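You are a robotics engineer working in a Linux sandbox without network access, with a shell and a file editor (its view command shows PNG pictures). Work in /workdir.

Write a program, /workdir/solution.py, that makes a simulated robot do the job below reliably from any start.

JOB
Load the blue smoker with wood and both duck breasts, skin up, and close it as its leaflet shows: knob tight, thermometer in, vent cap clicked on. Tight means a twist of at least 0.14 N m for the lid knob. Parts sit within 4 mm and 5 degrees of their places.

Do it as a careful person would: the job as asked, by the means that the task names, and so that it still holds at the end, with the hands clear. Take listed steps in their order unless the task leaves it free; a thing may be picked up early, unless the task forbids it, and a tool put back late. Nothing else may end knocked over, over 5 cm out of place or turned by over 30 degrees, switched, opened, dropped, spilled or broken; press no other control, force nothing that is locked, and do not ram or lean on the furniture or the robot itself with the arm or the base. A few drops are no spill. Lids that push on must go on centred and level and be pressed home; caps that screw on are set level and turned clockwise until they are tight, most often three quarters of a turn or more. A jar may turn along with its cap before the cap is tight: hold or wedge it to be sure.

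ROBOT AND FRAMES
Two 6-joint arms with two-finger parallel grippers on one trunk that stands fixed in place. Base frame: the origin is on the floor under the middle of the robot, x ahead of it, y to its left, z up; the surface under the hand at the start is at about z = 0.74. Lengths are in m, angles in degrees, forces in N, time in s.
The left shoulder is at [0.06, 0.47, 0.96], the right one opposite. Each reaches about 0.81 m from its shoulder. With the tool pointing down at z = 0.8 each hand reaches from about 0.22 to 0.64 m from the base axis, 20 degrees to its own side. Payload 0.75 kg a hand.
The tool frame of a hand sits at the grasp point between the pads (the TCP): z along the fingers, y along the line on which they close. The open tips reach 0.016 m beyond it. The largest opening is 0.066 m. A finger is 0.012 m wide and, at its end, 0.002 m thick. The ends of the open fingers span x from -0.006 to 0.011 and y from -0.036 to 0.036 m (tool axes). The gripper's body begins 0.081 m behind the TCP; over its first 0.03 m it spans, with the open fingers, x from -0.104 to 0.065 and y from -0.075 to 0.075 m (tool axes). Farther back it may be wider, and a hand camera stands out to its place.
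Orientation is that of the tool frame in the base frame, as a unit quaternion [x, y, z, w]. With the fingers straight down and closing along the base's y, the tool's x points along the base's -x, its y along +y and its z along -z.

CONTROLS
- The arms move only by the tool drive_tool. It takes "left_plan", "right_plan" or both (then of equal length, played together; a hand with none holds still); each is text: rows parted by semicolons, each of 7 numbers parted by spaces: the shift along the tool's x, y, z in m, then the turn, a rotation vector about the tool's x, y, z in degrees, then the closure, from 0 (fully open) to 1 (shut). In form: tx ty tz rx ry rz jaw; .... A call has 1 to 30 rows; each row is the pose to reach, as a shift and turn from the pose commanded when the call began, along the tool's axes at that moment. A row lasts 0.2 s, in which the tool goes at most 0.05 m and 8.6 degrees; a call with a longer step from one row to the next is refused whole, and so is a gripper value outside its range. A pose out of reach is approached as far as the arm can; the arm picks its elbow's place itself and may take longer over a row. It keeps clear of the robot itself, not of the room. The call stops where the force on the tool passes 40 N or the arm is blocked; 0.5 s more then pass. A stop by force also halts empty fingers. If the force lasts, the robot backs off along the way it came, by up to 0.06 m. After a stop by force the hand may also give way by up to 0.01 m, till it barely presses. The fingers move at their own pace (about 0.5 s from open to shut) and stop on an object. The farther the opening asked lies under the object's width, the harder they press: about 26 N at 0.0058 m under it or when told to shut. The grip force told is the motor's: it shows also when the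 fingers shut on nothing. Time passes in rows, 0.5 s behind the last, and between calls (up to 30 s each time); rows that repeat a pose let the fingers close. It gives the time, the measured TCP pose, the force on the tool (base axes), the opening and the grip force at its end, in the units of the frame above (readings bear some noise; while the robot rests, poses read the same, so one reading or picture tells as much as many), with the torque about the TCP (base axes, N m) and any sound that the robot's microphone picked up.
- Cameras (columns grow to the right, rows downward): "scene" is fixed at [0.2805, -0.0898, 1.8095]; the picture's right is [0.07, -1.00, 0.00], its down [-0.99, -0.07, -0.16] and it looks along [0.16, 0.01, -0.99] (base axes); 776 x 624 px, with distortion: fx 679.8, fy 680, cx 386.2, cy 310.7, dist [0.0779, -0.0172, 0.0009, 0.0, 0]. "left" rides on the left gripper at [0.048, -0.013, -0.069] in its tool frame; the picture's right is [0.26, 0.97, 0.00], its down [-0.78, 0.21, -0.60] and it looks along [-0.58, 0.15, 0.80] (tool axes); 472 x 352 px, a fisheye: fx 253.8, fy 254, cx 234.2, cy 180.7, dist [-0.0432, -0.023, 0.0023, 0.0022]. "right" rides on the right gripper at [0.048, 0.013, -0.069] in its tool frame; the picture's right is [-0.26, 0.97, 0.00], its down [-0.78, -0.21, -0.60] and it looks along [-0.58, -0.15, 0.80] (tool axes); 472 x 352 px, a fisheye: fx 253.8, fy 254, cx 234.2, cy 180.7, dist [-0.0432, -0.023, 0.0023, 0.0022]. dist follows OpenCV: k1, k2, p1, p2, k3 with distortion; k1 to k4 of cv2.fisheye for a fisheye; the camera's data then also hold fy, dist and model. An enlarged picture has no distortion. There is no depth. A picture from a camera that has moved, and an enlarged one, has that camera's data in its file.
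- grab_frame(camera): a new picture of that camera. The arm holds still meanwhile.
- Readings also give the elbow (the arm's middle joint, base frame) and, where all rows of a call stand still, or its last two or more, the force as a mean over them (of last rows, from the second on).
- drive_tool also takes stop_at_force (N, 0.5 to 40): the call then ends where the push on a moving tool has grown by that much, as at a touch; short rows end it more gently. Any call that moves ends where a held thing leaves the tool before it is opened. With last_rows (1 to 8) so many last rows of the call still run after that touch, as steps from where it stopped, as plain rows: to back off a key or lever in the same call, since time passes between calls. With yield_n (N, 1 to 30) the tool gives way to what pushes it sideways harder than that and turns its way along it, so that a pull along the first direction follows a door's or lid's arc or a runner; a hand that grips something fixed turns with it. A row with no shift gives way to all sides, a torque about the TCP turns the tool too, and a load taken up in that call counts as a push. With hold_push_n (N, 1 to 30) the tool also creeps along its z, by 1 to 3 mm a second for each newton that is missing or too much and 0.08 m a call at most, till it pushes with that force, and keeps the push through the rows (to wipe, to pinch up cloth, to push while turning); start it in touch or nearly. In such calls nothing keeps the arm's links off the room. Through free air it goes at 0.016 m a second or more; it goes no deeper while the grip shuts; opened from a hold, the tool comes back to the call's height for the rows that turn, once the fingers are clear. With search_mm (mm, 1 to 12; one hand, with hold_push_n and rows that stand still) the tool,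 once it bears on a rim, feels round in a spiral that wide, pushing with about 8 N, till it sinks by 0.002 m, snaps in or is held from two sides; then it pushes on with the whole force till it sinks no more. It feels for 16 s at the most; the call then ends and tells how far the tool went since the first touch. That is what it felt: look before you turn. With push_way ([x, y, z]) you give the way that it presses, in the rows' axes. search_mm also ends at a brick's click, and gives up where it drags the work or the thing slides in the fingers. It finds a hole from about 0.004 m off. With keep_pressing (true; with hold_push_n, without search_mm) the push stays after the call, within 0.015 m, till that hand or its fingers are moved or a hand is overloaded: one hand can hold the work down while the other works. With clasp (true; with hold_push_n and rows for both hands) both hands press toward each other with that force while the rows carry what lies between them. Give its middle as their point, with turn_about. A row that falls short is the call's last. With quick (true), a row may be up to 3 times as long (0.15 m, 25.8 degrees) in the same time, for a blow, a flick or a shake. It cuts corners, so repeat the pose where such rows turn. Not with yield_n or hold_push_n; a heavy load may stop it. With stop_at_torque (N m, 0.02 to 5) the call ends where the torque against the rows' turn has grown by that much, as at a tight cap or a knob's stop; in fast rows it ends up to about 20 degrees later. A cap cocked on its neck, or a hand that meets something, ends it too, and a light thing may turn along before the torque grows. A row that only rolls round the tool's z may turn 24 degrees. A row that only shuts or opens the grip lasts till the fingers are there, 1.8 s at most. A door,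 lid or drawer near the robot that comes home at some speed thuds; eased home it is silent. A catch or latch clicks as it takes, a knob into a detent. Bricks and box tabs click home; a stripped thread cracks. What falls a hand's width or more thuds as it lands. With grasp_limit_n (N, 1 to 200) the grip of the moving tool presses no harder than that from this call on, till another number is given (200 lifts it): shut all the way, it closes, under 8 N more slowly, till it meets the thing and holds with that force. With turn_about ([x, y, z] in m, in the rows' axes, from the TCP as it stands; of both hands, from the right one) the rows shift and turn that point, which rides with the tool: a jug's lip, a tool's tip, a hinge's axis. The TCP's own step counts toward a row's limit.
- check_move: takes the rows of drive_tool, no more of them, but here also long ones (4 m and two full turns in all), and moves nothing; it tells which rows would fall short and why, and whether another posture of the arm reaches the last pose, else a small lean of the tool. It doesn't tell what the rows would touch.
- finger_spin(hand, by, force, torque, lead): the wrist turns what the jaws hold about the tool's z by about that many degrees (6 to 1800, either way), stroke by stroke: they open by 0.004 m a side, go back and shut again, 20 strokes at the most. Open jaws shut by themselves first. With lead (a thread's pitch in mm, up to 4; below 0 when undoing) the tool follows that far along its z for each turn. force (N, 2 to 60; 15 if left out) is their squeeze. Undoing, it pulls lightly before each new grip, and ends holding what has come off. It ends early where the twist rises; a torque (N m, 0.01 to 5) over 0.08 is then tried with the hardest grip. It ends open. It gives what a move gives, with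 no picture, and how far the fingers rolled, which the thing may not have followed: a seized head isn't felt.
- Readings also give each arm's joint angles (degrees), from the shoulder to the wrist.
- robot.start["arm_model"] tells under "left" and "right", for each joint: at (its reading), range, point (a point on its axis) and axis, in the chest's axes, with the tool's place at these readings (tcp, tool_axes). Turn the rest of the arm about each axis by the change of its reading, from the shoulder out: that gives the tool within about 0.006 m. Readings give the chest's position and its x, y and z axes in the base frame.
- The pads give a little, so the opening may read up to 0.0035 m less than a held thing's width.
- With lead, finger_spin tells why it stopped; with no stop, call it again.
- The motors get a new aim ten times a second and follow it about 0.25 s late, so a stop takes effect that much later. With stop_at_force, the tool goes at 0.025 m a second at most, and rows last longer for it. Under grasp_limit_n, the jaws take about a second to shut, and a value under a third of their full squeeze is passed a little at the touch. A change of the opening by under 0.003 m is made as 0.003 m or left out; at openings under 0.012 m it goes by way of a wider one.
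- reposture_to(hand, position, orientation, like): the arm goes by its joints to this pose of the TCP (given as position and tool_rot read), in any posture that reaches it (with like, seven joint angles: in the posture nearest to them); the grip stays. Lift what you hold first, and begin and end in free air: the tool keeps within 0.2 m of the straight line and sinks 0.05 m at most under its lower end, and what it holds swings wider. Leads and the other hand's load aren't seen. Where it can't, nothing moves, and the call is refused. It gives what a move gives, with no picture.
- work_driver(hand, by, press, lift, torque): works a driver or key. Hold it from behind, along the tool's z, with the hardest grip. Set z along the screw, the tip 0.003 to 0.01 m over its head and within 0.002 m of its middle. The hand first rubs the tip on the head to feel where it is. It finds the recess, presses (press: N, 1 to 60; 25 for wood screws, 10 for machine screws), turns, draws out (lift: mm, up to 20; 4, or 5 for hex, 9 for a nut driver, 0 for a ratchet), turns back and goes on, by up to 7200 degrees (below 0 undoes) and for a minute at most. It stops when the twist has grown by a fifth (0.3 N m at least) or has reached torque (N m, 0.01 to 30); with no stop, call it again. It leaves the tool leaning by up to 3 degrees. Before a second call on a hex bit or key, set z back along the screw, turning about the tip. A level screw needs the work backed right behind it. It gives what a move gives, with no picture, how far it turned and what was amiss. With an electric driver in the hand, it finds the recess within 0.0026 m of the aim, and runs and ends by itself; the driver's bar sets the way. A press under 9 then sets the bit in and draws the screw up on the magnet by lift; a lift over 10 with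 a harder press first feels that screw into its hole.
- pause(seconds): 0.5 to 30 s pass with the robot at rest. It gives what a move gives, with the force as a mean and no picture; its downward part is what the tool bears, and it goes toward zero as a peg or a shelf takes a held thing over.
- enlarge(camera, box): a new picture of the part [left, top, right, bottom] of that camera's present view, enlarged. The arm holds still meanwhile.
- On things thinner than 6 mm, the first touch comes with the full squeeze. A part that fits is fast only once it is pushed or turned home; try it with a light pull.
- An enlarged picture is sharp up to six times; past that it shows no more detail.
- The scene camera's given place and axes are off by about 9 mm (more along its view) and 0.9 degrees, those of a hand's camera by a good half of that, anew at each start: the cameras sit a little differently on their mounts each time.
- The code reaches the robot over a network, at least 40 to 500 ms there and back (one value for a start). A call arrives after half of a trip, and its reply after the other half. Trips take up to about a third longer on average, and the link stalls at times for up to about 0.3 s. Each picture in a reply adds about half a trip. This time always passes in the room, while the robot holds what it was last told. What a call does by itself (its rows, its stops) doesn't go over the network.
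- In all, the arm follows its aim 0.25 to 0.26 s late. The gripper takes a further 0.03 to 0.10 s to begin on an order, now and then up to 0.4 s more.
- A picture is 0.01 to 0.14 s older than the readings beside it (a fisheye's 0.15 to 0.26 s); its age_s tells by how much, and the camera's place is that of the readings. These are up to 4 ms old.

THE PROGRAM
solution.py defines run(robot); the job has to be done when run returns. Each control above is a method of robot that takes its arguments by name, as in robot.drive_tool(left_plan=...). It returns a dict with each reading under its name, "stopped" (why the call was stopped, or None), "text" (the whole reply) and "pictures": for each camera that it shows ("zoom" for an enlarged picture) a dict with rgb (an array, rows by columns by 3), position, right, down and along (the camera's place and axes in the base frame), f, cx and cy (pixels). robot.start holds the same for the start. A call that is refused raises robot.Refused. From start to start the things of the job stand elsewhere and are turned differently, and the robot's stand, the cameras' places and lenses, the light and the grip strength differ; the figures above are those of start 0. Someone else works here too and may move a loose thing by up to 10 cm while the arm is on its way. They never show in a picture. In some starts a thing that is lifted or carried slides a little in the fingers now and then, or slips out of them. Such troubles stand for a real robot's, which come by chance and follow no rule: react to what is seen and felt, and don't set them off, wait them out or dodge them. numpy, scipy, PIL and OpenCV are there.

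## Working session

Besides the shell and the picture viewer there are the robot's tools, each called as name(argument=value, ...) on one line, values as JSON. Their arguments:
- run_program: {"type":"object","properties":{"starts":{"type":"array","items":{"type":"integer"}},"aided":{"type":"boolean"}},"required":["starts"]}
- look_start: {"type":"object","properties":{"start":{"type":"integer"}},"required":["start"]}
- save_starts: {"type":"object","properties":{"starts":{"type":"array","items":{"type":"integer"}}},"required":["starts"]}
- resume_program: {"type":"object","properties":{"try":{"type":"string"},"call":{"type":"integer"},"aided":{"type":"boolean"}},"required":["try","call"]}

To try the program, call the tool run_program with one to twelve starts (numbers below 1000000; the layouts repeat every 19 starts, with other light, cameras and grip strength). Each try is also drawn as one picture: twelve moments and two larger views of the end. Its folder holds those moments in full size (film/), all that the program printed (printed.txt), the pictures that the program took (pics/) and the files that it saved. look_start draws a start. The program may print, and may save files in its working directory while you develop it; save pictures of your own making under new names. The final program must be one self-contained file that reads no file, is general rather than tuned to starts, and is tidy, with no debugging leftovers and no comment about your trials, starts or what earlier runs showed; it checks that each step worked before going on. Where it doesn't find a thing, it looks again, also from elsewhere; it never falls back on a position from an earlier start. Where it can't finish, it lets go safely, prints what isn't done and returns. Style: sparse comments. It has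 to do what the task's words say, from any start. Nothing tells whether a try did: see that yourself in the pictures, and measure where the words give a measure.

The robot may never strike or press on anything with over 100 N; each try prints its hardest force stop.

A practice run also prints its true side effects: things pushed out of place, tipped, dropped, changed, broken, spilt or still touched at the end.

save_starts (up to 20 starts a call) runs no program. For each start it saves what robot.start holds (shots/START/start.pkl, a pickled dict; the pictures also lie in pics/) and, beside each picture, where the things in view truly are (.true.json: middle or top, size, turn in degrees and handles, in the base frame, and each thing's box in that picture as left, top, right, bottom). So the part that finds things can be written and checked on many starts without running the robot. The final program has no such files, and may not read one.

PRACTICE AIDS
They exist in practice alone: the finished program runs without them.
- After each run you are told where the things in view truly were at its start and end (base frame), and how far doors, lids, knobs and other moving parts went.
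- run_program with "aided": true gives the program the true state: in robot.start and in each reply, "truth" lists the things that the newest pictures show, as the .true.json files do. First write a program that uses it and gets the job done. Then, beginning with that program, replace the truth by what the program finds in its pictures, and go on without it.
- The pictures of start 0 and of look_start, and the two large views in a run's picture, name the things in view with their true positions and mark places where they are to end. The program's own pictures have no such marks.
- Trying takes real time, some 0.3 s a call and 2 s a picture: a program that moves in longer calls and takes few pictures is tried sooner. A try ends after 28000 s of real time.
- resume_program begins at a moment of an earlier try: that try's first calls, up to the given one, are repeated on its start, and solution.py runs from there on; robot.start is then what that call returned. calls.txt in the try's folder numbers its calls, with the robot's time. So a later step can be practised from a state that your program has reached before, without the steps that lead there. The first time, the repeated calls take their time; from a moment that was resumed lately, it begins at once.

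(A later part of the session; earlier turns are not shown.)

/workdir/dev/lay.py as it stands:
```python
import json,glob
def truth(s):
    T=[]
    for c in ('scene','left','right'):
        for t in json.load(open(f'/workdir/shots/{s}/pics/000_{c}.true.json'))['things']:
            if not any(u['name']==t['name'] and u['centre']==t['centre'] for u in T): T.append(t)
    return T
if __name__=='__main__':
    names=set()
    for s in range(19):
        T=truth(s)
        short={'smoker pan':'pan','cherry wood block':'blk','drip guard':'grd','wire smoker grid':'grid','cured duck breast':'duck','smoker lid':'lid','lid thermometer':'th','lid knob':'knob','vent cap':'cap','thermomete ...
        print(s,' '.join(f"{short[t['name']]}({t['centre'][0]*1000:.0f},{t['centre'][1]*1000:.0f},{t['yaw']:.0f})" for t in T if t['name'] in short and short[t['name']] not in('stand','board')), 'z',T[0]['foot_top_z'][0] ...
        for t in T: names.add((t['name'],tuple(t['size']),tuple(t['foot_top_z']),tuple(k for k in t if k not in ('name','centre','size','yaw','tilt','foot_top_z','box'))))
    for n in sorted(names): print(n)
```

```bash
cd /workdir; cat src/k_job.py src/z_run.py; cat dev/devpre.py dev/main_a.py dev/main_d.py dev/rep.sh
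```

```text
# ---------------------------------------------------------------- making room

TURNS = {"block": (0, 180), "guard": (0, 180), "grid": (0, 180), "knob": range(0, 360, 45), "cap": range(0, 360, 45)}
RIGHTING = 74  # as far as a hand can tip over next to the table


def seats(slot, base, near=None):
    """The poses that fill a slot of a bearer at base, or only the one nearest to a pose."""
    sort, _, y, z = slot
    poses = [base @ flat(0, y, yaw, z) for yaw in TURNS.get(sort, (0,))]
    return poses if near is None else [min(poses, key=lambda T: norm(between(near, T)))]


def postures(thing, spot):
    """Ways to set a thing down on a spot, as an extra cost and poses; a tipped thing is turned toward upright."""
    T = thing.place()
    if not is_tipped(T):
        return [(0, [spot])]

    def turned(turns):
        return [thing.kind.lying(rz(yaw) @ R @ T[:3, :3], *spot[:3, 3]) for R in turns for yaw in range(0, 360, 30)]

    if tilt_of(T) > 150:
        return [(0, turned([turn(RIGHTING * T[:3, :3] @ rz(a)[:, 0]) for a in range(0, 360, 45)]))]
    righted = turn(min(RIGHTING, tilt_of(T)) * unit(np.cross(T[:3, 2], EZ)))
    return [(0, turned([righted]))] * (thing.sort != "thermometer") + [(10, turned([np.eye(3)]))]


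class Bench(Hands):
    """The pan is too heavy to lift and too far off to load, so it is slid nearer through a cleared lane."""

    bench = home = None

    def choose_bench(self):
        pan = self.things["pan"].place()
        board, grid = (apply(thing.place(), thing.kind.wire)[:, 1] for thing in map(self.things.get, ("board", "grid")))
        start = pan[1, 3]
        y = min(np.clip(grid.max() + 86, 0, 25), board.min() - 84)
        if y - 45 < start < y + 7 and start > -130:
            y = start
        self.bench = flat(298, y, -90)

    def lane(self):
        (x, start), y = self.things["pan"].place()[:2, 3], self.bench[1, 3]
        return Body([box((x - 112, x + 112), (min(y - 80, start), max(y + 76, start + 1)), (TABLE, TABLE + 62)),
                     box((182, max(x, 415)), (y - 80, y + 76), (TABLE, TABLE + 62))]), np.eye(4)

    def delivery(self, thing, spot, layout):
        """What it will cost to bring a thing, or what it bears, from a spot into the smoker."""
        cost, smoker = 0, [(PLATFORM, np.eye(4)), (KINDS["pan"], self.bench)]
        for part in self.things.values():
            slots = [slot for slot in SLOTS if slot[0] == part.sort]
            if slots and part.rides(thing):
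                base = raised(self.bench, 55 * (slots[0][1] == "lid"))
                plan = plan_move(self.arms, part.sort, spot @ inv(thing.place()) @ part.place(),
                                 seats(slots[0], base)[:3], layout + smoker, smoker)
                cost += plan[0] if plan else np.inf
        return cost

    def spots(self, thing, layout, rather_not=()):
        """Free spots on the table near the robot with what they cost, the best first."""
        here, found = thing.place(), []
        yaws = {"guard": (0, -90, 90, 180), "stand": (-90,), "grid": (-90, 90)}.get(thing.sort, (yaw_of(here),))
        for x, y, yaw in itertools.product(range(215, 440, 15), range(-500, 460, 15), yaws):
            spot = flat(x, y, yaw)
            outline = apply(spot, thing.kind.wire)
            cost = norm((spot - here)[:2, 3]) / 100 + abs(wrap(yaw - yaw_of(here))) / 90
            if outline[:, 0].min() > 200 and self.is_bare(outline):
                gap = min(body.gap_to(apply(inv(T), outline), 40) for body, T in layout)
                if gap > 12:
                    cost += sum(3 * (body.gap_to(apply(inv(T), outline), 40) < 22) for body, T in rather_not)
                    found.append((cost + ((40 - gap) / 14) ** 2, spot))
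        return sorted(found, key=lambda item: item[0])

    def plan_aside(self, thing, keep_free, movable=(), reserve=False):
        """The best plan to set a thing aside so that it can be fetched later, or None."""
        layout, best, limit = self.layout(thing, *movable), None, 40
        loose = [(other.kind, other.place()) for other in movable
                 if clearance(other.kind, other.place(), keep_free) > 12]
        spots = self.spots(thing, layout + keep_free, loose)
        for cost, spot in spots[:120:8] if is_tipped(thing.place()) else spots:
            for extra, goals in postures(thing, spot):
                if cost + extra < limit and clearance(thing.kind, spot, layout + keep_free) >= 12:
                    plan = plan_move(self.arms, thing.sort, None if reserve else thing.place(), goals, layout, layout,
                                     limit - cost - extra)
                    total = cost + extra + plan[0] + self.delivery(thing, spot, layout) if plan else np.inf
                    if total < limit:
                        best, limit = plan, total - 1.5
        return best

    def clear_lane(self):
        """Takes the next thing out of the pan's way; tells whether there was one."""
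        pan, guard, grid = (self.things[name] for name in ("pan", "guard", "grid"))
        small = [thing for thing in self.known() if not thing.parent and not thing.slot
                 and thing.kind.size.max() < (120 if thing.place()[2, 3] < TABLE + 4 else 100)]
        keep_free = [self.lane()]
        in_lane = [thing for thing in small + [grid, guard] if not thing.parent
                   and clearance(thing.kind, thing.place(), keep_free) < (-3 if thing is grid else 10)]
        if guard in in_lane:
            plan = self.plan_aside(guard, keep_free, small, True)
            if plan:
                keep_free.append((guard.kind, plan[3]))
        for thing in small + in_lane:
            if thing in in_lane or clearance(thing.kind, thing.place(), keep_free) < 10:
                plan = self.plan_aside(thing, keep_free[:1] if thing is guard else keep_free)
                if thing is guard and thing.place()[0, 3] > 500 and (not plan or plan[0] > 9):
                    self.drag(thing, BAR_ENDS, nudge(thing.place(), np.r_[-130, np.zeros(5)]))
                elif plan:
                    self.set_aside(thing, plan)
                else:
                    raise Trouble(f"there is no room for the {thing.sort}")
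                return True
        for thing in small:
            if not is_tipped(thing.place()) and self.delivery(thing, thing.place(), self.layout(thing, pan)) == np.inf:
                plan = self.plan_aside(thing, keep_free)
                if plan:
                    self.set_aside(thing, plan)
                    return True
        return False

    def fetch_pan(self):
        """Does the next step of bringing the pan to where the hands can load it; tells whether there was one."""
        pan = self.things["pan"]
        (x, y), far = pan.place()[:2, 3], pan.place()[0, 3] > 450
        if far or self.bench is None:
            self.choose_bench()
        goal = self.bench
        if x < goal[0, 3] + 20 and abs(y - goal[1, 3]) < 25 and abs(wrap(yaw_of(pan.place()) + 90)) < 15:
            return False
        if not self.clear_lane():
            if abs(y - goal[1, 3]) > (7 if far else 20):
                board, slant = self.things["board"], 0.15 * abs(y - goal[1, 3])
                nearest = min(x, apply(board.place(), board.kind.wire)[:, 0].max() + 118) if far else goal[0, 3]
                self.drag(pan, LONG_WALLS, flat(np.clip(nearest, x - slant, x + slant), goal[1, 3], -90))
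            else:
                self.drag(pan, SHORT_WALLS[52 if self.things["grid"].slot else 42], goal)
        return True

    def stand_is_home(self, shift, spin):
        miss = between(self.things["stand"].place(), self.home)
        return norm(miss[:2]) < shift and abs(miss[5]) < spin

    def return_stand(self):
        """Carries the stand round the smoker toward where it stood, or shoves it the last bit that no grip allows."""
        stand, pan = self.things["stand"], self.things["pan"]
        here, layout, home = stand.place(), self.layout(stand), self.home
        yaw = yaw_of(home) + np.clip(wrap(yaw_of(pan.place()) - yaw_of(home), 180), -22, 22)
        shifts = itertools.product(range(-60, 120, 4), range(-160, 161, 20))
        for shift in sorted(shifts, key=lambda shift: np.hypot(shift[0], 3 * shift[1])):
            spot = flat(*home[:2, 3] + shift, yaw)
            way = between(here, spot)
            if clearance(stand.kind, spot, layout) < 2 or norm(way) < 10:
                continue
            if -75 < way[0] < -8 and abs(way[1]) < 11 and abs(way[5]) < 12:
                return self.shove(stand, BEHIND, spot)
            if stand.kind.gap(spot, pan.kind, pan.place(), 50) > 47:
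                plan = plan_move(self.arms, "stand", here, [spot], layout, layout, 8)
                if plan:
                    side = pan.place()[1, 3] + np.clip(here[1, 3] - pan.place()[1, 3], -140, 140)
                    return self.set_aside(stand, plan, [(T[0, 3], side) for T in (here, spot)])
        raise Trouble("no hand can bring the stand back")

    def move_aside(self, things):
        for thing in things:
            plan = self.plan_aside(thing, [])
            if plan:
                return self.set_aside(thing, plan)
        raise Trouble(f"no hand can bring the {things[0].sort}")

    def free_hand(self, arm):
        """Puts down what a hand still holds: where it was, on a free spot or else right below."""
        thing = arm.held
        if thing:
            with suppress(Trouble):
                self.grip(arm, thing)
                self.put(arm, *thing.origin)
        if arm.held:
            with suppress(Trouble):
                self.grip(arm, thing)
                layout = self.layout(thing)
                for _, spot in self.spots(thing, layout):
                    T = spot @ arm.hold.T
                    if strain(arm, T) + crowding(T, arm.hold.release, thing.kind, spot, layout) < 6:
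                        self.put(arm, None, spot)
                        break
        if arm.held:
            with suppress(Trouble):
                while arm.width > arm.hold.least and arm.creep(raised(arm.place(), -8), learn=False)[2] > -5:
                    pass
            self.mislay(thing)
            arm.held = None
        if arm.jaw == 1:
            arm.open(max(arm.width + 7, arm.hold.release))


# ---------------------------------------------------------------- the job

class Job(Bench):
    tight = snapped = False
    latest, returns = None, 0

    def open_slots(self):
        return [slot for slot in SLOTS if all(thing.slot != slot for thing in self.things.values())]

    def strays(self):
        """The things that lie in or on the smoker but not in their places."""
        pan = self.things["pan"]
        return [thing for thing in self.known() if not thing.slot and thing is not pan
                and (abs(apply(inv(pan.place()) @ thing.place(), thing.kind.middle)) < pan.kind.high + 200 * EZ).all()]

    def load(self, slot):
        """Brings the part that is easiest to fetch into a slot, or first to where a hand can fetch it."""
        bearer = self.things[slot[1]]
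        strays, plans = self.strays(), []
        parts = [thing for thing in strays or self.known() if thing.sort == slot[0] and not thing.slot]
        if strays:
            parts = sorted(parts, key=lambda thing: norm((thing.place() - seats(slot, bearer.place())[0])[:2, 3]))[:1]
        for thing in parts:
            goals = seats(slot, bearer.place(), thing.place() if thing.parent is bearer else None)
            if is_tipped(thing.place()):
                goals = [goals[0] @ pose(R=rz(a)) for a in range(0, 360, 30) if thing.sort == "thermometer"]
            plan = plan_move(self.arms, thing.sort, thing.place(), goals, self.layout(thing), self.layout(thing))
            if plan:
                plans.append((plan, thing))
        if not plans:
            stand = self.things["stand"]
            return self.move_aside([stand if thing.rides(stand) else thing for thing in parts or strays])
        (_, arm, hold, goal), thing = min(plans, key=lambda item: item[0][0])
        goal = inv(bearer.place()) @ goal
        self.grasp(arm, thing, hold)
        self.put(arm, bearer, goal)
        thing.slot, thing.tries, self.latest = slot, thing.tries + 1, thing.sort
        if thing.sort == "lid":  # it hides the pan, so it stands for the whole smoker from here on
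            thing.rest(None, TABLE + slot[3], 1, 0.5)
            bearer.attach(thing, flat(0, 0, 0, -slot[3]), [0.7, 0.7, 0.2, 0.1, 0.1, 0.4])

    def inspect(self):
        """Measures the parts last put in; one that is off its place has to be put in again."""
        root = self.things[self.things["pan"].blocks[-1]]
        parts = [thing for thing in self.known() if thing.sort == self.latest and thing.slot and thing is not root]
        shot = self.zoom(apply(root.place(), root.kind.wire), 25)
        self.belief.blur(root.name, [1.5, 1.5, 0, 0, 0, 0.7])
        self.locate(shot, self.scene_camera, ["scene"], root, 0.3)
        for thing in parts:
            self.belief.blur(thing.name, [2, 2, 0, 0, 0, 1.5])
            seen = self.locate(shot, self.scene_camera, ["scene"], thing, 0.4)
            T = self.belief[thing.name]
            shift, spin = np.hypot(T[0, 3], T[1, 3] - thing.slot[2]), abs(wrap(yaw_of(T), 180)) * (thing.sort not in ROUND)
            trace("INSPECT", thing.name, round(seen, 2), T[:3, 3], round(shift, 1), round(spin, 1)); audit(self, thing, thing.parent)  # DEV
            if not seen or shift > min(3.6, 2.3 + 0.3 * thing.tries) or spin > min(4.5, 2.9 + 0.4 * thing.tries):
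                print(f"The {thing.sort} is {shift:.1f} mm and {spin:.1f} degrees off its place.")
                thing.slot = None
                if not seen:
                    thing.lose()
        keep(shot)  # DEV

    def tighten(self):
        """Runs the knob down in long strokes, then turns it on in small steps until the twist is enough."""
        knob = self.things["knob"]
        knob.attach(knob.parent, flat(0, 0, 0, 42), [0.3, 0.3, 1.5, 0.2, 0.2, 1])
        arm, hold = plan_touch(self.arms, knob, HOLDS["knob"], self.layout(knob))
        self.enclose(arm, knob, hold)
        for _ in range(9):
            arm.roll(-150 - arm.q[5], 20)
            self.grip(arm, knob)
            if not arm.roll(280, 10, stop_at_torque=0.1):
                trace("STROKE stop", arm.q[5], arm.twist())  # DEV
                for _ in range(15):
                    arm.roll(1.5, 2)
                    trace("  twist", round(arm.q[5], 1), round(arm.twist(), 2))  # DEV
                    if arm.twist() > 0.3:
                        self.tight = True
                        break
            arm.open(hold.opening)
            if self.tight:
                knob.rest(knob.parent, 40, 0.3, 1)
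                return self.rise(arm, 930)
        raise Trouble("the knob does not get tight")

    def snap(self):
        """Presses the cap home with the shut fingers."""
        cap = self.things["cap"]
        arm, hold = plan_touch(self.arms, cap, CAP_TOP, self.layout(cap))
        aim = self.approach(arm, cap, hold)
        arm.shut(200)
        arm.go(aim(5), 8)
        arm.settle(aim(5))
        arm.creep(aim(), learn=False)
        arm.clicked = False
        for force in (10, 16, 23, 30):
            arm.press(force)
            self.snapped = arm.clicked
            if self.snapped:
                cap.rest(cap.parent, 40, 0.3, 1)
                return self.rise(arm, 930)
        raise Trouble("the cap does not click on")

    def step(self):
        """Looks at the table and does what is next; tells whether there was anything to do."""
        self.survey()
        if self.things["stand"].origin is None:
            self.home = self.things["stand"].place()
        if self.latest:
            self.inspect()
        slots = self.open_slots()
        save_state(self, slots[:1])  # DEV
        if not self.things["lid"].slot and self.fetch_pan():
            return True
        if self.things["knob"].slot and not self.tight:
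            self.tighten()
        elif self.things["cap"].slot and not self.snapped:
            self.snap()
        elif slots:
            self.load(slots[0])
        elif self.returns < 5 and not self.stand_is_home(45, 27):
            self.returns += 1
            self.return_stand()
        else:
            return False
        return True

    def left_to_do(self):
        return ([f"put in the {slot[0]}" for slot in self.open_slots()]
                + ["tighten the knob"] * (not self.tight) + ["click the cap on"] * (not self.snapped)
                + ["put the stand back"] * (self.home is not None and not self.stand_is_home(50, 30)))


def do_job(job):
    troubles = (Trouble, job.robot.Refused)
    failures = 0
    for _ in range(80):
        try:
            if not job.step():
                break
            failures = 0
        except troubles as trouble:
            print(f"Setback: {trouble}.")
            trace("!!!", trouble)  # DEV
            failures += 1
            for arm in job.arms:
                if arm.hold and not arm.parked:
                    arm.hold.cost += 1.5
                with suppress(*troubles):
                    job.free_hand(arm)
            if failures > 5:
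                break
    with suppress(*troubles):
        job.park_arms()
    print("Not done: " + ", ".join(job.left_to_do()) + "." if job.left_to_do() else "The smoker is loaded and closed.")


def run(robot):
    do_job(Job(robot))
import pickle, time, os
np.set_printoptions(precision=1, suppress=True, linewidth=200)
DBG = []; _N = [0]; _TRUTH = []; _T0 = time.time()
NAMES={'smoker pan':'pan','cherry wood block':'block','drip guard':'guard','wire smoker grid':'grid','cured duck breast':'duck','smoker lid':'lid','lid thermometer':'thermometer','lid knob':'knob','vent cap':'cap','thermometer stand':'stand','narrow meat board':'board'}
_CALLS = [0]; _JOB = [None]
def trace(*a):
    with open('trace.txt', 'a') as f: print(_CALLS[0], *a, file=f)
def brief(r):
    t = r['text'].split('\n'); i = [k for k, l in enumerate(t) if l.startswith('chest axes')]
    return ' | '.join(l for l in (t[i[0] + 1:] if i else t) if not l.startswith(('truth', 'stops so far')))[:400]
def mark(shot):
    _N[0] += 1; shot.n = _N[0]; return _N[0]
def keep(shot):
    if shot is None: return
    pickle.dump(dict(lens=shot.lens, T=shot.T, free=np.packbits(shot.free), dbg=[(u, w) for s, u, w in DBG if s is shot], truth=list(_TRUTH), state={t.name: (t.sort, t.place(), t.parent and t.parent.name) for t in _JOB[0].things.values()}, arms=[(a.q, a.width, a.place()) for a in _JOB[0].arms]), open('shot%03d.pkl' % shot.n, 'wb')); DBG.clear()
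def tpose(t): return flat(t['centre'][0]*1000, t['centre'][1]*1000, t['yaw'], t['foot_top_z'][0]*1000)
def true_of(thing):
    c = [t for t in _TRUTH if NAMES.get(t['name']) == thing.sort]
    return min(c, key=lambda t: norm(np.array(t['centre'][:2]) * 1000 - thing.place()[:2, 3])) if c else None
def audit(world, thing, other):
    mid = lambda t: apply(t.place(), [0, 0, t.kind.size[2] / 2])
    a = true_of(thing); b = true_of(other) if isinstance(other, Thing) else None
    if not a: return
    e = mid(thing) - np.array(a['centre']) * 1000; dy = yaw_of(thing.place()) - a['yaw']; rel = ''
    if b:
        e = e - (mid(other) - np.array(b['centre']) * 1000); dy -= yaw_of(other.place()) - b['yaw']
        rel = 'true rel %s yaw %.1f' % (rz(-b['yaw']) @ (np.array(a['centre']) - b['centre']) * 1000 + [0, 0, (other.kind.size[2] - thing.kind.size[2]) / 2], wrap(a['yaw'] - b['yaw']))
    trace('  AUDIT', thing.name, 'vs', other.name if b else 'world', 'err', e, 'yaw %.1f' % wrap(dy, 180), 'tilt est %.1f true' % tilt_of(thing.place()), a['tilt'], rel)
class Spy:
    def __init__(s, robot): s.robot = robot; s.start = robot.start; s.Refused = robot.Refused; _TRUTH[:] = robot.start.get('truth', [])
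    def __getattr__(s, name):
        def call(**k):
            r = getattr(s.robot, name)(**k); _CALLS[0] += 1
            if 'truth' in r and r.get('pictures'): _TRUTH[:] = r['truth']
            return r
        return call
def seed_truth(job, truth, noise=0):
    count = {}
    for t in truth:
        sort = NAMES.get(t['name'])
        if not sort: continue
        count[sort] = count.get(sort, 0) + 1
        name = f'{sort} {count[sort]}' if sort in ('block', 'duck') else sort
        th = job.things[name]; th.attach(None, tpose(t), [1.5, 1.5, .3, .1, .1, 1.5])
    if not job.things['board'].found:
        a, b = (job.things[f'duck {k}'].place() for k in (1, 2)); m = (a + b)[:3, 3] / 2; d = (a - b)[:2, 3] * np.sign(b[1, 3] - a[1, 3])
        th = job.things['board']; th.attach(None, flat(m[0], m[1], np.degrees(np.arctan2(d[1], d[0]))), [1.5, 1.5, .3, .1, .1, 1.5])
    for n in ('cap', 'thermometer'):
        th = job.things[n]; th.rest(job.things['stand'], th.place()[2, 3] - TABLE, .7, 1)
def save_state(job, tag):
    d = dict(calls=_CALLS[0], belief=job.belief.__dict__, things=[(t.name, {k: v for k, v in t.__dict__.items() if k not in ('belief', 'kind', 'parent', 'origin')}, t.parent and t.parent.name) for t in job.things.values()],
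             arms=[{k: (v and v.name if k == 'held' else v) for k, v in a.__dict__.items() if k not in ('robot', 'belief', 'reply', 'hold')} for a in job.arms],
             job={k: v for k, v in job.__dict__.items() if isinstance(v, (np.ndarray, float, int, str))}, lens=job.overview.lens)
    pickle.dump(d, open('state%03d.pkl' % _CALLS[0], 'wb')); trace('STATE', tag)
def load_state(cls, robot, run, call):
    import glob
    d = pickle.load(open(glob.glob('/workdir/runs/%s*/state%03d.pkl' % (run, call))[0], 'rb'))
    robot.start = dict(robot.start, pictures={'scene': d['lens']}); job = cls(robot); job.belief.__dict__.update(d['belief']); job.__dict__.update(d['job']); _CALLS[0] = d['calls']
    for n, v, _ in d['things']: job.things[n].__dict__.update(v)
    every = job.things | {a.name: a for a in job.arms}
    for n, _, p in d['things']: job.things[n].parent = every.get(p)
    for a, v in zip(job.arms, d['arms']): a.__dict__.update(v); a.held = every.get(a.held); a.reply = robot.start
    return job

def run(robot):
    robot=Spy(robot)
    j=_JOB[0]=load_state(Job,robot,*RESUME) if RESUME else Job(robot)
    do_job(j); trace('END real',round(time.time()-_T0),'cpu',round(time.process_time()))

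# forced drops: {sort: (index of the lift of that sort, share of the way)}
PLANS = {
 0: {'block': (1, .5), 'duck': (0, .5), 'knob': (0, .4), 'cap': (0, .3), 'thermometer': (0, .3)},
 1: {'stand': (0, .5), 'guard': (1, .5), 'grid': (0, .5), 'lid': (0, .4)},
}
class Dropper(Job):
    def carry(s, arm, goal, margin):
        sort = arm.held.sort; n = s.lifts[sort] = s.lifts.get(sort, -1) + 1
        if sort not in s.plan or s.plan[sort][0] != n: return super().carry(arm, goal, margin)
        go = arm.go
        def cut(T, step=25, **k):
            if step != 20: return go(T, step, **k)
            path = arm.path(arm.place(), T, step); arm.follow(path[:max(1, int(len(path) * s.plan[sort][1]))])
            trace('FORCED DROP', sort, arm.held.place()[:3, 3]); arm.open(arm.hold.release); arm.shut(200); raise Stopped('forced drop of the ' + sort)
        arm.go = cut
        try: super().carry(arm, goal, margin)
        finally: del arm.go
def run(robot):
    robot=Spy(robot); trace('cwd', os.getcwd())
    j=_JOB[0]=load_state(Dropper,robot,*RESUME) if RESUME else Dropper(robot)
    m = re.search(r'start(\d+)', os.getcwd()); k = int(m.group(1)) if m else int(j.arms[0].q[0] * 10)
    j.lifts = {}; j.plan = PLANS[k % len(PLANS)]; trace('PLAN', j.plan)
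    do_job(j); trace('END real',round(time.time()-_T0),'cpu',round(time.process_time()))
#!/bin/bash
# rep.sh RUNDIRPREFIX : short report
for d in /workdir/runs/$1*; do echo "== $d"; grep -E "GRASP|REST|INSPECT|!!!|END|STROKE|twist|stopped" $d/trace.txt | sed -E 's/([0-9]\.[0-9])[0-9]+/\1/g; s/ +/ /g' | cut -c1-${2:-110}; done
```

```bash
cd /workdir; ls runs | tail -8; du -sh runs; df -h . | tail -1; d=$(ls -d runs/032*28*); echo $d; grep -nE "^(40[3-9]|41[0-6]) " $d/trace.txt | cut -c1-330 | sed -E 's/ +/ /g'
```

```text
031_start22
031_start26
031_start31
031_start36
032_start20
032_start21
032_start28
032_start33
7.3G	runs
/dev/vda        252G  8.9G   73G  11% /
runs/032_start28
1253:403 look right #136 at [ 435.4 -122.7 779.7] q [ 42.8 45. 75.2 0.2 60.1 -18.6]
1254:403 fit block 3 ok 0.77 45 [ 0.4 0.6 0.3 0.4 -0.3 -0.3] sd [1.1 1.2 1.5 2. 1.8 1.6]
1255:404 play right 8 dev [-0.1 2.6 1.1 0. -0.5 0.2] F [-2. -0.9 -8. ] w 29.4 {} 
1256:404 miss [-0.5 -0.5 0.4 0.1 -0.1 -0.1] q [-0. -0.2 0.4 0. -0.3 0.1] way [0 1 1 1 0 1]
1257:405 play right 30 dev [-0.1 0.1 1.1 -0.2 -0.4 0.7] F [ -7.6 -18.4 -0.2] w 29.2 {} 
1258:406 play right 5 dev [-0.1 0.3 0.8 -0.2 -0.1 0.4] F [ -6.2 -18.1 1.3] w 29.2 {} 
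1259:406 miss [-0.2 1.2 3.3 0.3 -0.2 -0.1] q [ 0.1 -0.3 -0.2 -0.1 0.1 0.2] way [0 0 1 0 0 1]
1260:407 look right #137 at [236.4 -0.3 839.7] q [ 69.3 37.1 77.4 0.5 65.5 -110.8]
1261:407 fit block 3 BAD 0.02 1 [ 0. -0. 0. -0. 0. 0.] sd [0.7 0.5 1.2 1.4 1.2 1.1]
1262:407 fit block 3 ok 0.66 34 [ 4. -0.2 5.1 0.3 15.1 -0.7] sd [4.1 1.2 4.2 1.9 6.1 1.6]
1263:407 fit block 2 ok 0.84 39 [ 0.8 1.3 0.3 0. 0.2 -0.3] sd [1.5 1.5 1.9 0.7 0.7 1.2]
1264:407 fit stand BAD 0.53 46 [ 1.1 0. -0.4 -0. 0. -0.1] sd [1.2 1.2 1.6 0.4 0.4 0.5]
1265:407 fit knob ok 0.74 53 [ 0.6 -1.4 1.4 -0.1 0.1 0.1] sd [1.2 1.5 1.9 0.7 0.6 2. ]
1266:407 fit pan ok 0.69 39 [-0.1 -0.5 1. 0.1 -0. 0.2] sd [0.6 0.6 0.9 0.3 0.3 0.4]
1267:407 fit pan ok 0.97 54 [-3. -1.8 -0.6 -0. 0.3 -0.3] sd [4.6 4.6 2.3 0.6 0.6 4.1]
1268:407 AUDIT block 3 vs pan err [6.7 1.2 5.9] yaw -1.4 tilt est 14.6 true 3 true rel [ -0. -55. 78.5] yaw 1.0
1269:408 play right 13 dev [-0.3 2.6 0. 0.4 0.1 -0.4] F [ 5.7 19.9 -5. ] w 29.2 {} 
1270:408 miss [-0.2 -0.8 -1.7 0.1 0.3 0.1] q [-0.1 -0. 0.3 0.3 -0.4 -0.2] way [0 1 0 1 1 0]
1271:409 look right #138 at [227.1 -2.3 827.7] q [ 75.8 35.7 83.9 -16.1 58.6 -96.3]
1272:409 fit block 3 ok 0.64 33 [ 0.2 -0.2 0.6 0.1 0.3 -0.2] sd [0.5 0.6 1.4 1.7 1.2 1. ]
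1273:409 fit board ok 0.86 46 [ 3. -0.4 1.2 0.1 -0.1 -0.3] sd [2.7 2. 2.4 0.4 0.4 0.4]
1274:409 fit block 2 ok 0.62 37 [ 3.9 -0.2 0.4 -0. 0.2 0.1] sd [1.3 1.2 1.7 0.7 0.7 1.1]
1275:409 fit stand BAD 0.55 50 [ 0. 0.2 -0.5 0. -0.1 0. ] sd [0.8 1.4 1.3 0.4 0.4 0.5]
1276:409 fit pan ok 0.74 40 [ 0.1 -0.2 -0.7 0.1 0. -0. ] sd [0.6 0.6 0.8 0.4 0.3 0.4]
1277:409 AUDIT block 3 vs pan err [2.8 2.2 6.2] yaw -1.0 tilt est 0.7 true 17 true rel [ 3.1 -62. 69.5] yaw 1.0
1278:410 play right 4 dev [ 0. 2.6 0.6 0.4 0.2 -0.4] F [-1.5 1.3 -6.1] w 29.2 {} 
1279:410 miss [ 0.3 1.7 1. 0.4 0.1 -0. ] q [-0.1 -0. -0.2 0.2 -0.2 -0.1] way [1 1 1 1 1 0]
1280:411 look right #139 at [229.5 -0.4 829.9] q [ 75.5 35.7 83.6 -16.5 58.4 -96.3]
1281:411 fit block 3 ok 0.64 33 [ 0.1 -0.1 0.3 -0.2 0.1 -0.1] sd [0.5 0.5 1.2 1.7 1.1 0.9]
1282:411 fit board ok 0.83 50 [ 0.1 0.1 -0. 0. 0. -0. ] sd [1. 1. 1.5 0.3 0.3 0.3]
1283:411 fit block 2 ok 0.63 43 [ 0.1 0. 0.1 -0. -0.1 -0.1] sd [0.6 0.5 1.6 0.7 0.7 1. ]
1284:411 fit stand ok 0.56 58 [-0.1 -0. -0.4 0. -0.1 -0. ] sd [0.7 1.3 1.3 0.4 0.4 0.5]
1285:411 fit pan ok 0.74 40 [ 0. 0. -0.2 0. 0. -0. ] sd [0.5 0.4 0.6 0.3 0.3 0.3]
1286:411 AUDIT block 3 vs pan err [2.3 1.2 6.8] yaw -1.0 tilt est 0.4 true 17 true rel [ 0. -58. 71.5] yaw 1.0
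1287:412 play right 14 dev [-0.1 -1. -0.3 0.6 1. -1.1] F [1.4 2.8 7.3] w 29.2 {} 
1288:412 !!! the right arm stopped: out of reach
1289:413 play right 5 dev [-0. 1.9 0.3 -0.2 -0. 0.1] F [1.5 1.8 6.5] w 29.2 {'grasp_limit_n': 200} 
1290:414 play right 8 dev [ 0.1 4.6 0.8 -0.4 -0.3 0.8] F [ 3.1 4.6 -8.7] w 29.2 {} 
1291:414 miss [ -2.3 -6.3 -17.8 -1.9 0.3 -0.2] q [ 0.1 2. 0.2 -0.2 -0.1 0.6] way [0 1 1 0 0 1]
1292:415 look right #140 at [228. -6. 777.4] q [ 75.8 41.2 84.9 -18.2 53.5 -93.9]
1293:415 fit block 3 ok 0.7 32 [ 0. -0. 0.3 0.2 -0. 0.3] sd [0.4 0.5 1.1 1.6 1. 0.8]
1294:415 fit block 2 ok 0.71 32 [ 0.2 0.2 -0.1 -0.1 0. 0. ] sd [0.9 0.8 1.3 0.7 0.7 0.9]
1295:415 fit knob BAD 0.1 5 [ 0.1 0. -0. -0. 0. 0. ] sd [1.4 1.5 1.4 0.6 0.6 2. ]
1296:416 play right 9 dev [ 0.1 2.5 1. -0.3 -0.2 0.4] F [ 0. -2.1 -8.9] w 29.2 {} 
1297:416 miss [-0.4 -2. -1.3 -0.4 -0. -0.1] q [ 0. -0. 0.3 -0.1 0.1 0.2] way [0 1 1 0 0 1]
```

```bash
cd /workdir; cat dev/lib.py dev/t13.py dev/ov.py dev/sv.py dev/dry.py
```

```text
import glob,pickle,sys,json
DBG=[]
for _f in sorted(glob.glob('/workdir/src/[a-y]_*.py')): exec(compile(open(_f).read(),_f,'exec'))
np.set_printoptions(precision=2,suppress=True,linewidth=170)
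NAMES={'smoker pan':'pan','cherry wood block':'block','drip guard':'guard','wire smoker grid':'grid','cured duck breast':'duck','smoker lid':'lid','lid thermometer':'thermometer','lid knob':'knob','vent cap':'cap','thermometer stand':'stand','narrow meat board':'board'}
def tpose(t): return flat(t['centre'][0]*1000,t['centre'][1]*1000,t['yaw'],t['foot_top_z'][0]*1000)
def readT(r,h): return pose(np.array(r[h+'_position'])*1000,Rotation.from_quat(r[h+'_tool_rot']).as_matrix())
def readq(r,h):
    side=1 if h=='left' else -1
    q=np.array(r[h+'_joint angles'])[[0,1,3,4,5,6]]*[-side,1,1,-side,1,-side]
    J=jacobian(side,q)/.04; e=between(fk(side,q),readT(r,h))/.04
    return q+np.linalg.solve(J.T@J+np.eye(6)/.035**2,J.T@e)
def show(shot,dbg=(),k=1,gamma=.65,mask=False,crop=0):
    im=(255*(shot.lens['rgb'][:,:,::-1]/255)**gamma).astype('u1')
    if mask: im[shot.free==0]=im[shot.free==0]//2+np.array([60,0,60],'u1')
    im=cv2.resize(im,None,fx=k,fy=k,interpolation=cv2.INTER_CUBIC if k>1 else cv2.INTER_AREA); U=[]
    for s,u,w in dbg:
        if s is not shot: continue
        U.append(u)
        for x,a in zip(u,w): cv2.circle(im,(int((x[0]+.5)*k*8-4),int((x[1]+.5)*k*8-4)),8,(0,255,0) if a>.3 else (0,0,255),-1,cv2.LINE_AA,3)
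    if crop and U:
        U=np.vstack(U)*k; lo=np.maximum(0,U.min(0)-crop).astype(int); hi=(U.max(0)+crop).astype(int); im=im[lo[1]:hi[1],lo[0]:hi[0]]
    return im
def pack(ims,W=1500,out='/workdir/dev/v.png'):
    rows=[];cur=[]
    for i in ims:
        if cur and sum(x.shape[1]+4 for x in cur)+i.shape[1]>W: rows.append(cur);cur=[]
        cur.append(i)
    rows.append(cur); o=[]
    for r in rows:
        H=max(x.shape[0] for x in r); o.append(np.hstack([np.pad(x,((0,H+4-x.shape[0]),(0,4),(0,0))) for x in r]))
    W=max(m.shape[1] for m in o); cv2.imwrite(out,np.vstack([np.pad(m,((0,0),(0,W-m.shape[1]),(0,0))) for m in o]))
def label(im,t):
    im=np.ascontiguousarray(im); cv2.putText(im,t,(3,13),0,.45,(0,0,0),3); cv2.putText(im,t,(3,13),0,.45,(0,255,255),1); return im
exec(open('/workdir/dev/devpre.py').read())
VERB=[0]; np.set_printoptions(precision=2)
def trace(*a):
    if VERB[0]: print(*a)
def keep(shot): pass
World.focus=None
class R: pass
def start_world(st,cls=None):
    r=R(); r.start=pickle.load(open(f'/workdir/shots/{st}/start.pkl','rb')); return (cls or World)(r)
# offline: first survey of a run, with zooms cut from the overview
from lib import *
from sv import load
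import types
def fake_zoom(self,points,margin):
    s=Shot(self.overview.lens); s.T=self.scene_camera(); self.hide_arms(s); return s
run=sys.argv[1]; s=load(run,1); st=int(run.split('start')[1])
j=start_world(st,Job); VERB[0]=1
for a,(q,w,T) in zip(j.arms,s.d['arms']): a.q=q; a.parked=True
j.robot.grab_frame=lambda camera:{'pictures':{'scene':s.lens}}
j.zoom=types.MethodType(fake_zoom,j); j.scan=lambda t:print('SCAN',t.name) or True
from lib import _TRUTH; _TRUTH[:]=s.d['truth']
t0=time.time(); j.survey(); print(time.time()-t0)
# ov.py RUN:n[:x,y,half] ... : crop of a shot around a table point, with believed poses drawn
from lib import *
from sv import load
ims=[]
for a in sys.argv[1:]:
    run,n,*b=a.split(':'); s=load(run,int(n)); im=show(s,(),1,.8); k=1; off=np.zeros(2)
    if b:
        x,y,h=map(int,b[0].split(',')); c=s.project([x,y,760]); r=h*s.lens['f']/norm(s.T[:3,3]-[x,y,760]); k=240/r; off=c-r
        im=cv2.warpAffine(im,np.array([[k,0,-off[0]*k],[0,k,-off[1]*k]]),(480,480),flags=cv2.INTER_CUBIC)
    else:
        k=480/im.shape[1]; im=cv2.resize(im,None,fx=k,fy=k,interpolation=cv2.INTER_AREA)
    for name,(sort,T,p) in s.d['state'].items():
        for u in s.project(apply(T,visible_edges(KINDS[sort],T,s.T[:3,3],[])[:,:3])): cv2.circle(im,tuple(np.clip((u-off)*k,-999,9999).astype(int).tolist()),0,(0,255,0),-1)
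    ims.append(label(im,run[4:]+':'+n))
pack(ims)
# sv.py RUN k n1 n2 ... : overlay of the fits of shots
from lib import *
def load(run,n):
    d=pickle.load(open(glob.glob(f'/workdir/runs/{run}*/shot{n:03d}.pkl')[0],'rb')); s=Shot(d['lens']); s.T=d['T']; s.d=d; s.free0=s.free.copy(); s.free=np.unpackbits(d["free"])[:s.free.size].reshape(s.free.shape); return s
if __name__=='__main__':
    ims=[]
    for a in sys.argv[3:]:
        n,*b=a.split(':'); s=load(sys.argv[1],int(n)); k=float(sys.argv[2])
        im=show(s,[(s,u,w) for u,w in s.d['dbg']],k)
        if b: l,t,r,bt=[int(int(v)*k) for v in b[0].split(',')]; im=im[t:bt,l:r]
        ims.append(label(im,n))
    pack(ims)
# planner dry run on the 19 layouts
from lib import *
from lay import truth
class Dry(Job):
    def is_bare(s,o): return o[:,1].max()<s.edge-10 and not ((o[:,0]>405)&(o[:,1]<s.py-375)).any() and o[:,1].min()>s.ymin
    def shove(s,t,ch,goal): s.drag(t,ch,goal)
    def set_aside(s,t,plan,via=()):
        c,arm,hold,goal=plan; s.out.append(f"{t.name}>{arm.name[0]}{hold.note[:3]}({goal[0,3]:.0f},{goal[1,3]:.0f},{yaw_of(goal):.0f})c{c:.0f}"); t.attach(None,goal,[1]*6)
    def drag(s,t,ch,goal):
        p=plan_drag(s.arms,t,ch,goal,s.layout(t))
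        if not p: raise Trouble('drag '+t.name)
        arm,hold,end=p; s.out.append(f"drag {t.name} {arm.name[0]}{hold.note[:3]}({end[0,3]:.0f},{end[1,3]:.0f})"); t.attach(None,end,[1]*6)
    def grasp(s,arm,t,hold): s.g=t,hold
    def put(s,arm,b,goal):
        t,hold=s.g; s.out.append(f"{t.name[:2]}:{arm.name[0]}{hold.note[1:]}{ik(arm.side,t.place()@hold.T)[2]:.0f}/{ik(arm.side,b.place()@goal@hold.T)[2]:.0f}"); t.attach(b,goal,[1]*6)
def dry(st,shake=None):
    r=R(); r.start=pickle.load(open(f'/workdir/shots/{st}/start.pkl','rb')); j=Dry(r); seed_truth(j,truth(st)); j.out=[]; t0=time.time()
    j.edge=j.things['lid'].place()[1,3]+85; j.py=j.things['pan'].place()[1,3]; j.ymin=-300 if st==6 else -600
    j.home=j.things['stand'].place()
    if shake: shake(j)
    try:
        for _ in range(16):
            if not j.fetch_pan(): break
        else: raise Trouble('loop')
        for _ in range(16):
            if j.open_slots(): j.load(j.open_slots()[0])
        for _ in range(5):
            if not j.stand_is_home(45,27): j.return_stand()
        j.out.append('home %s'%between(j.things['stand'].place(),j.home)[[0,1,5]].round())
    except Trouble as e: j.out.append('!!! '+str(e))
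    print(st,'%.0fs'%(time.time()-t0),' '.join(j.out).replace(', ',','),flush=True)
if __name__=='__main__':
    for st in (map(int,sys.argv[1:]) if sys.argv[1:] else range(19)): dry(st)
```

```bash
cd /workdir/dev; python3 sv.py 032_start28 2 136:150,60,400,300 137:150,60,400,300 139:150,60,400,300; grep -n "out of reach" ../runs/032_start28/calls.txt | head -3 | cut -c1-600; sed -n 412,413p ../runs/032_start28/calls.txt | cut -c1-400
```

```text
412 648.2 s drive_tool
413 649.9 s drive_tool
```

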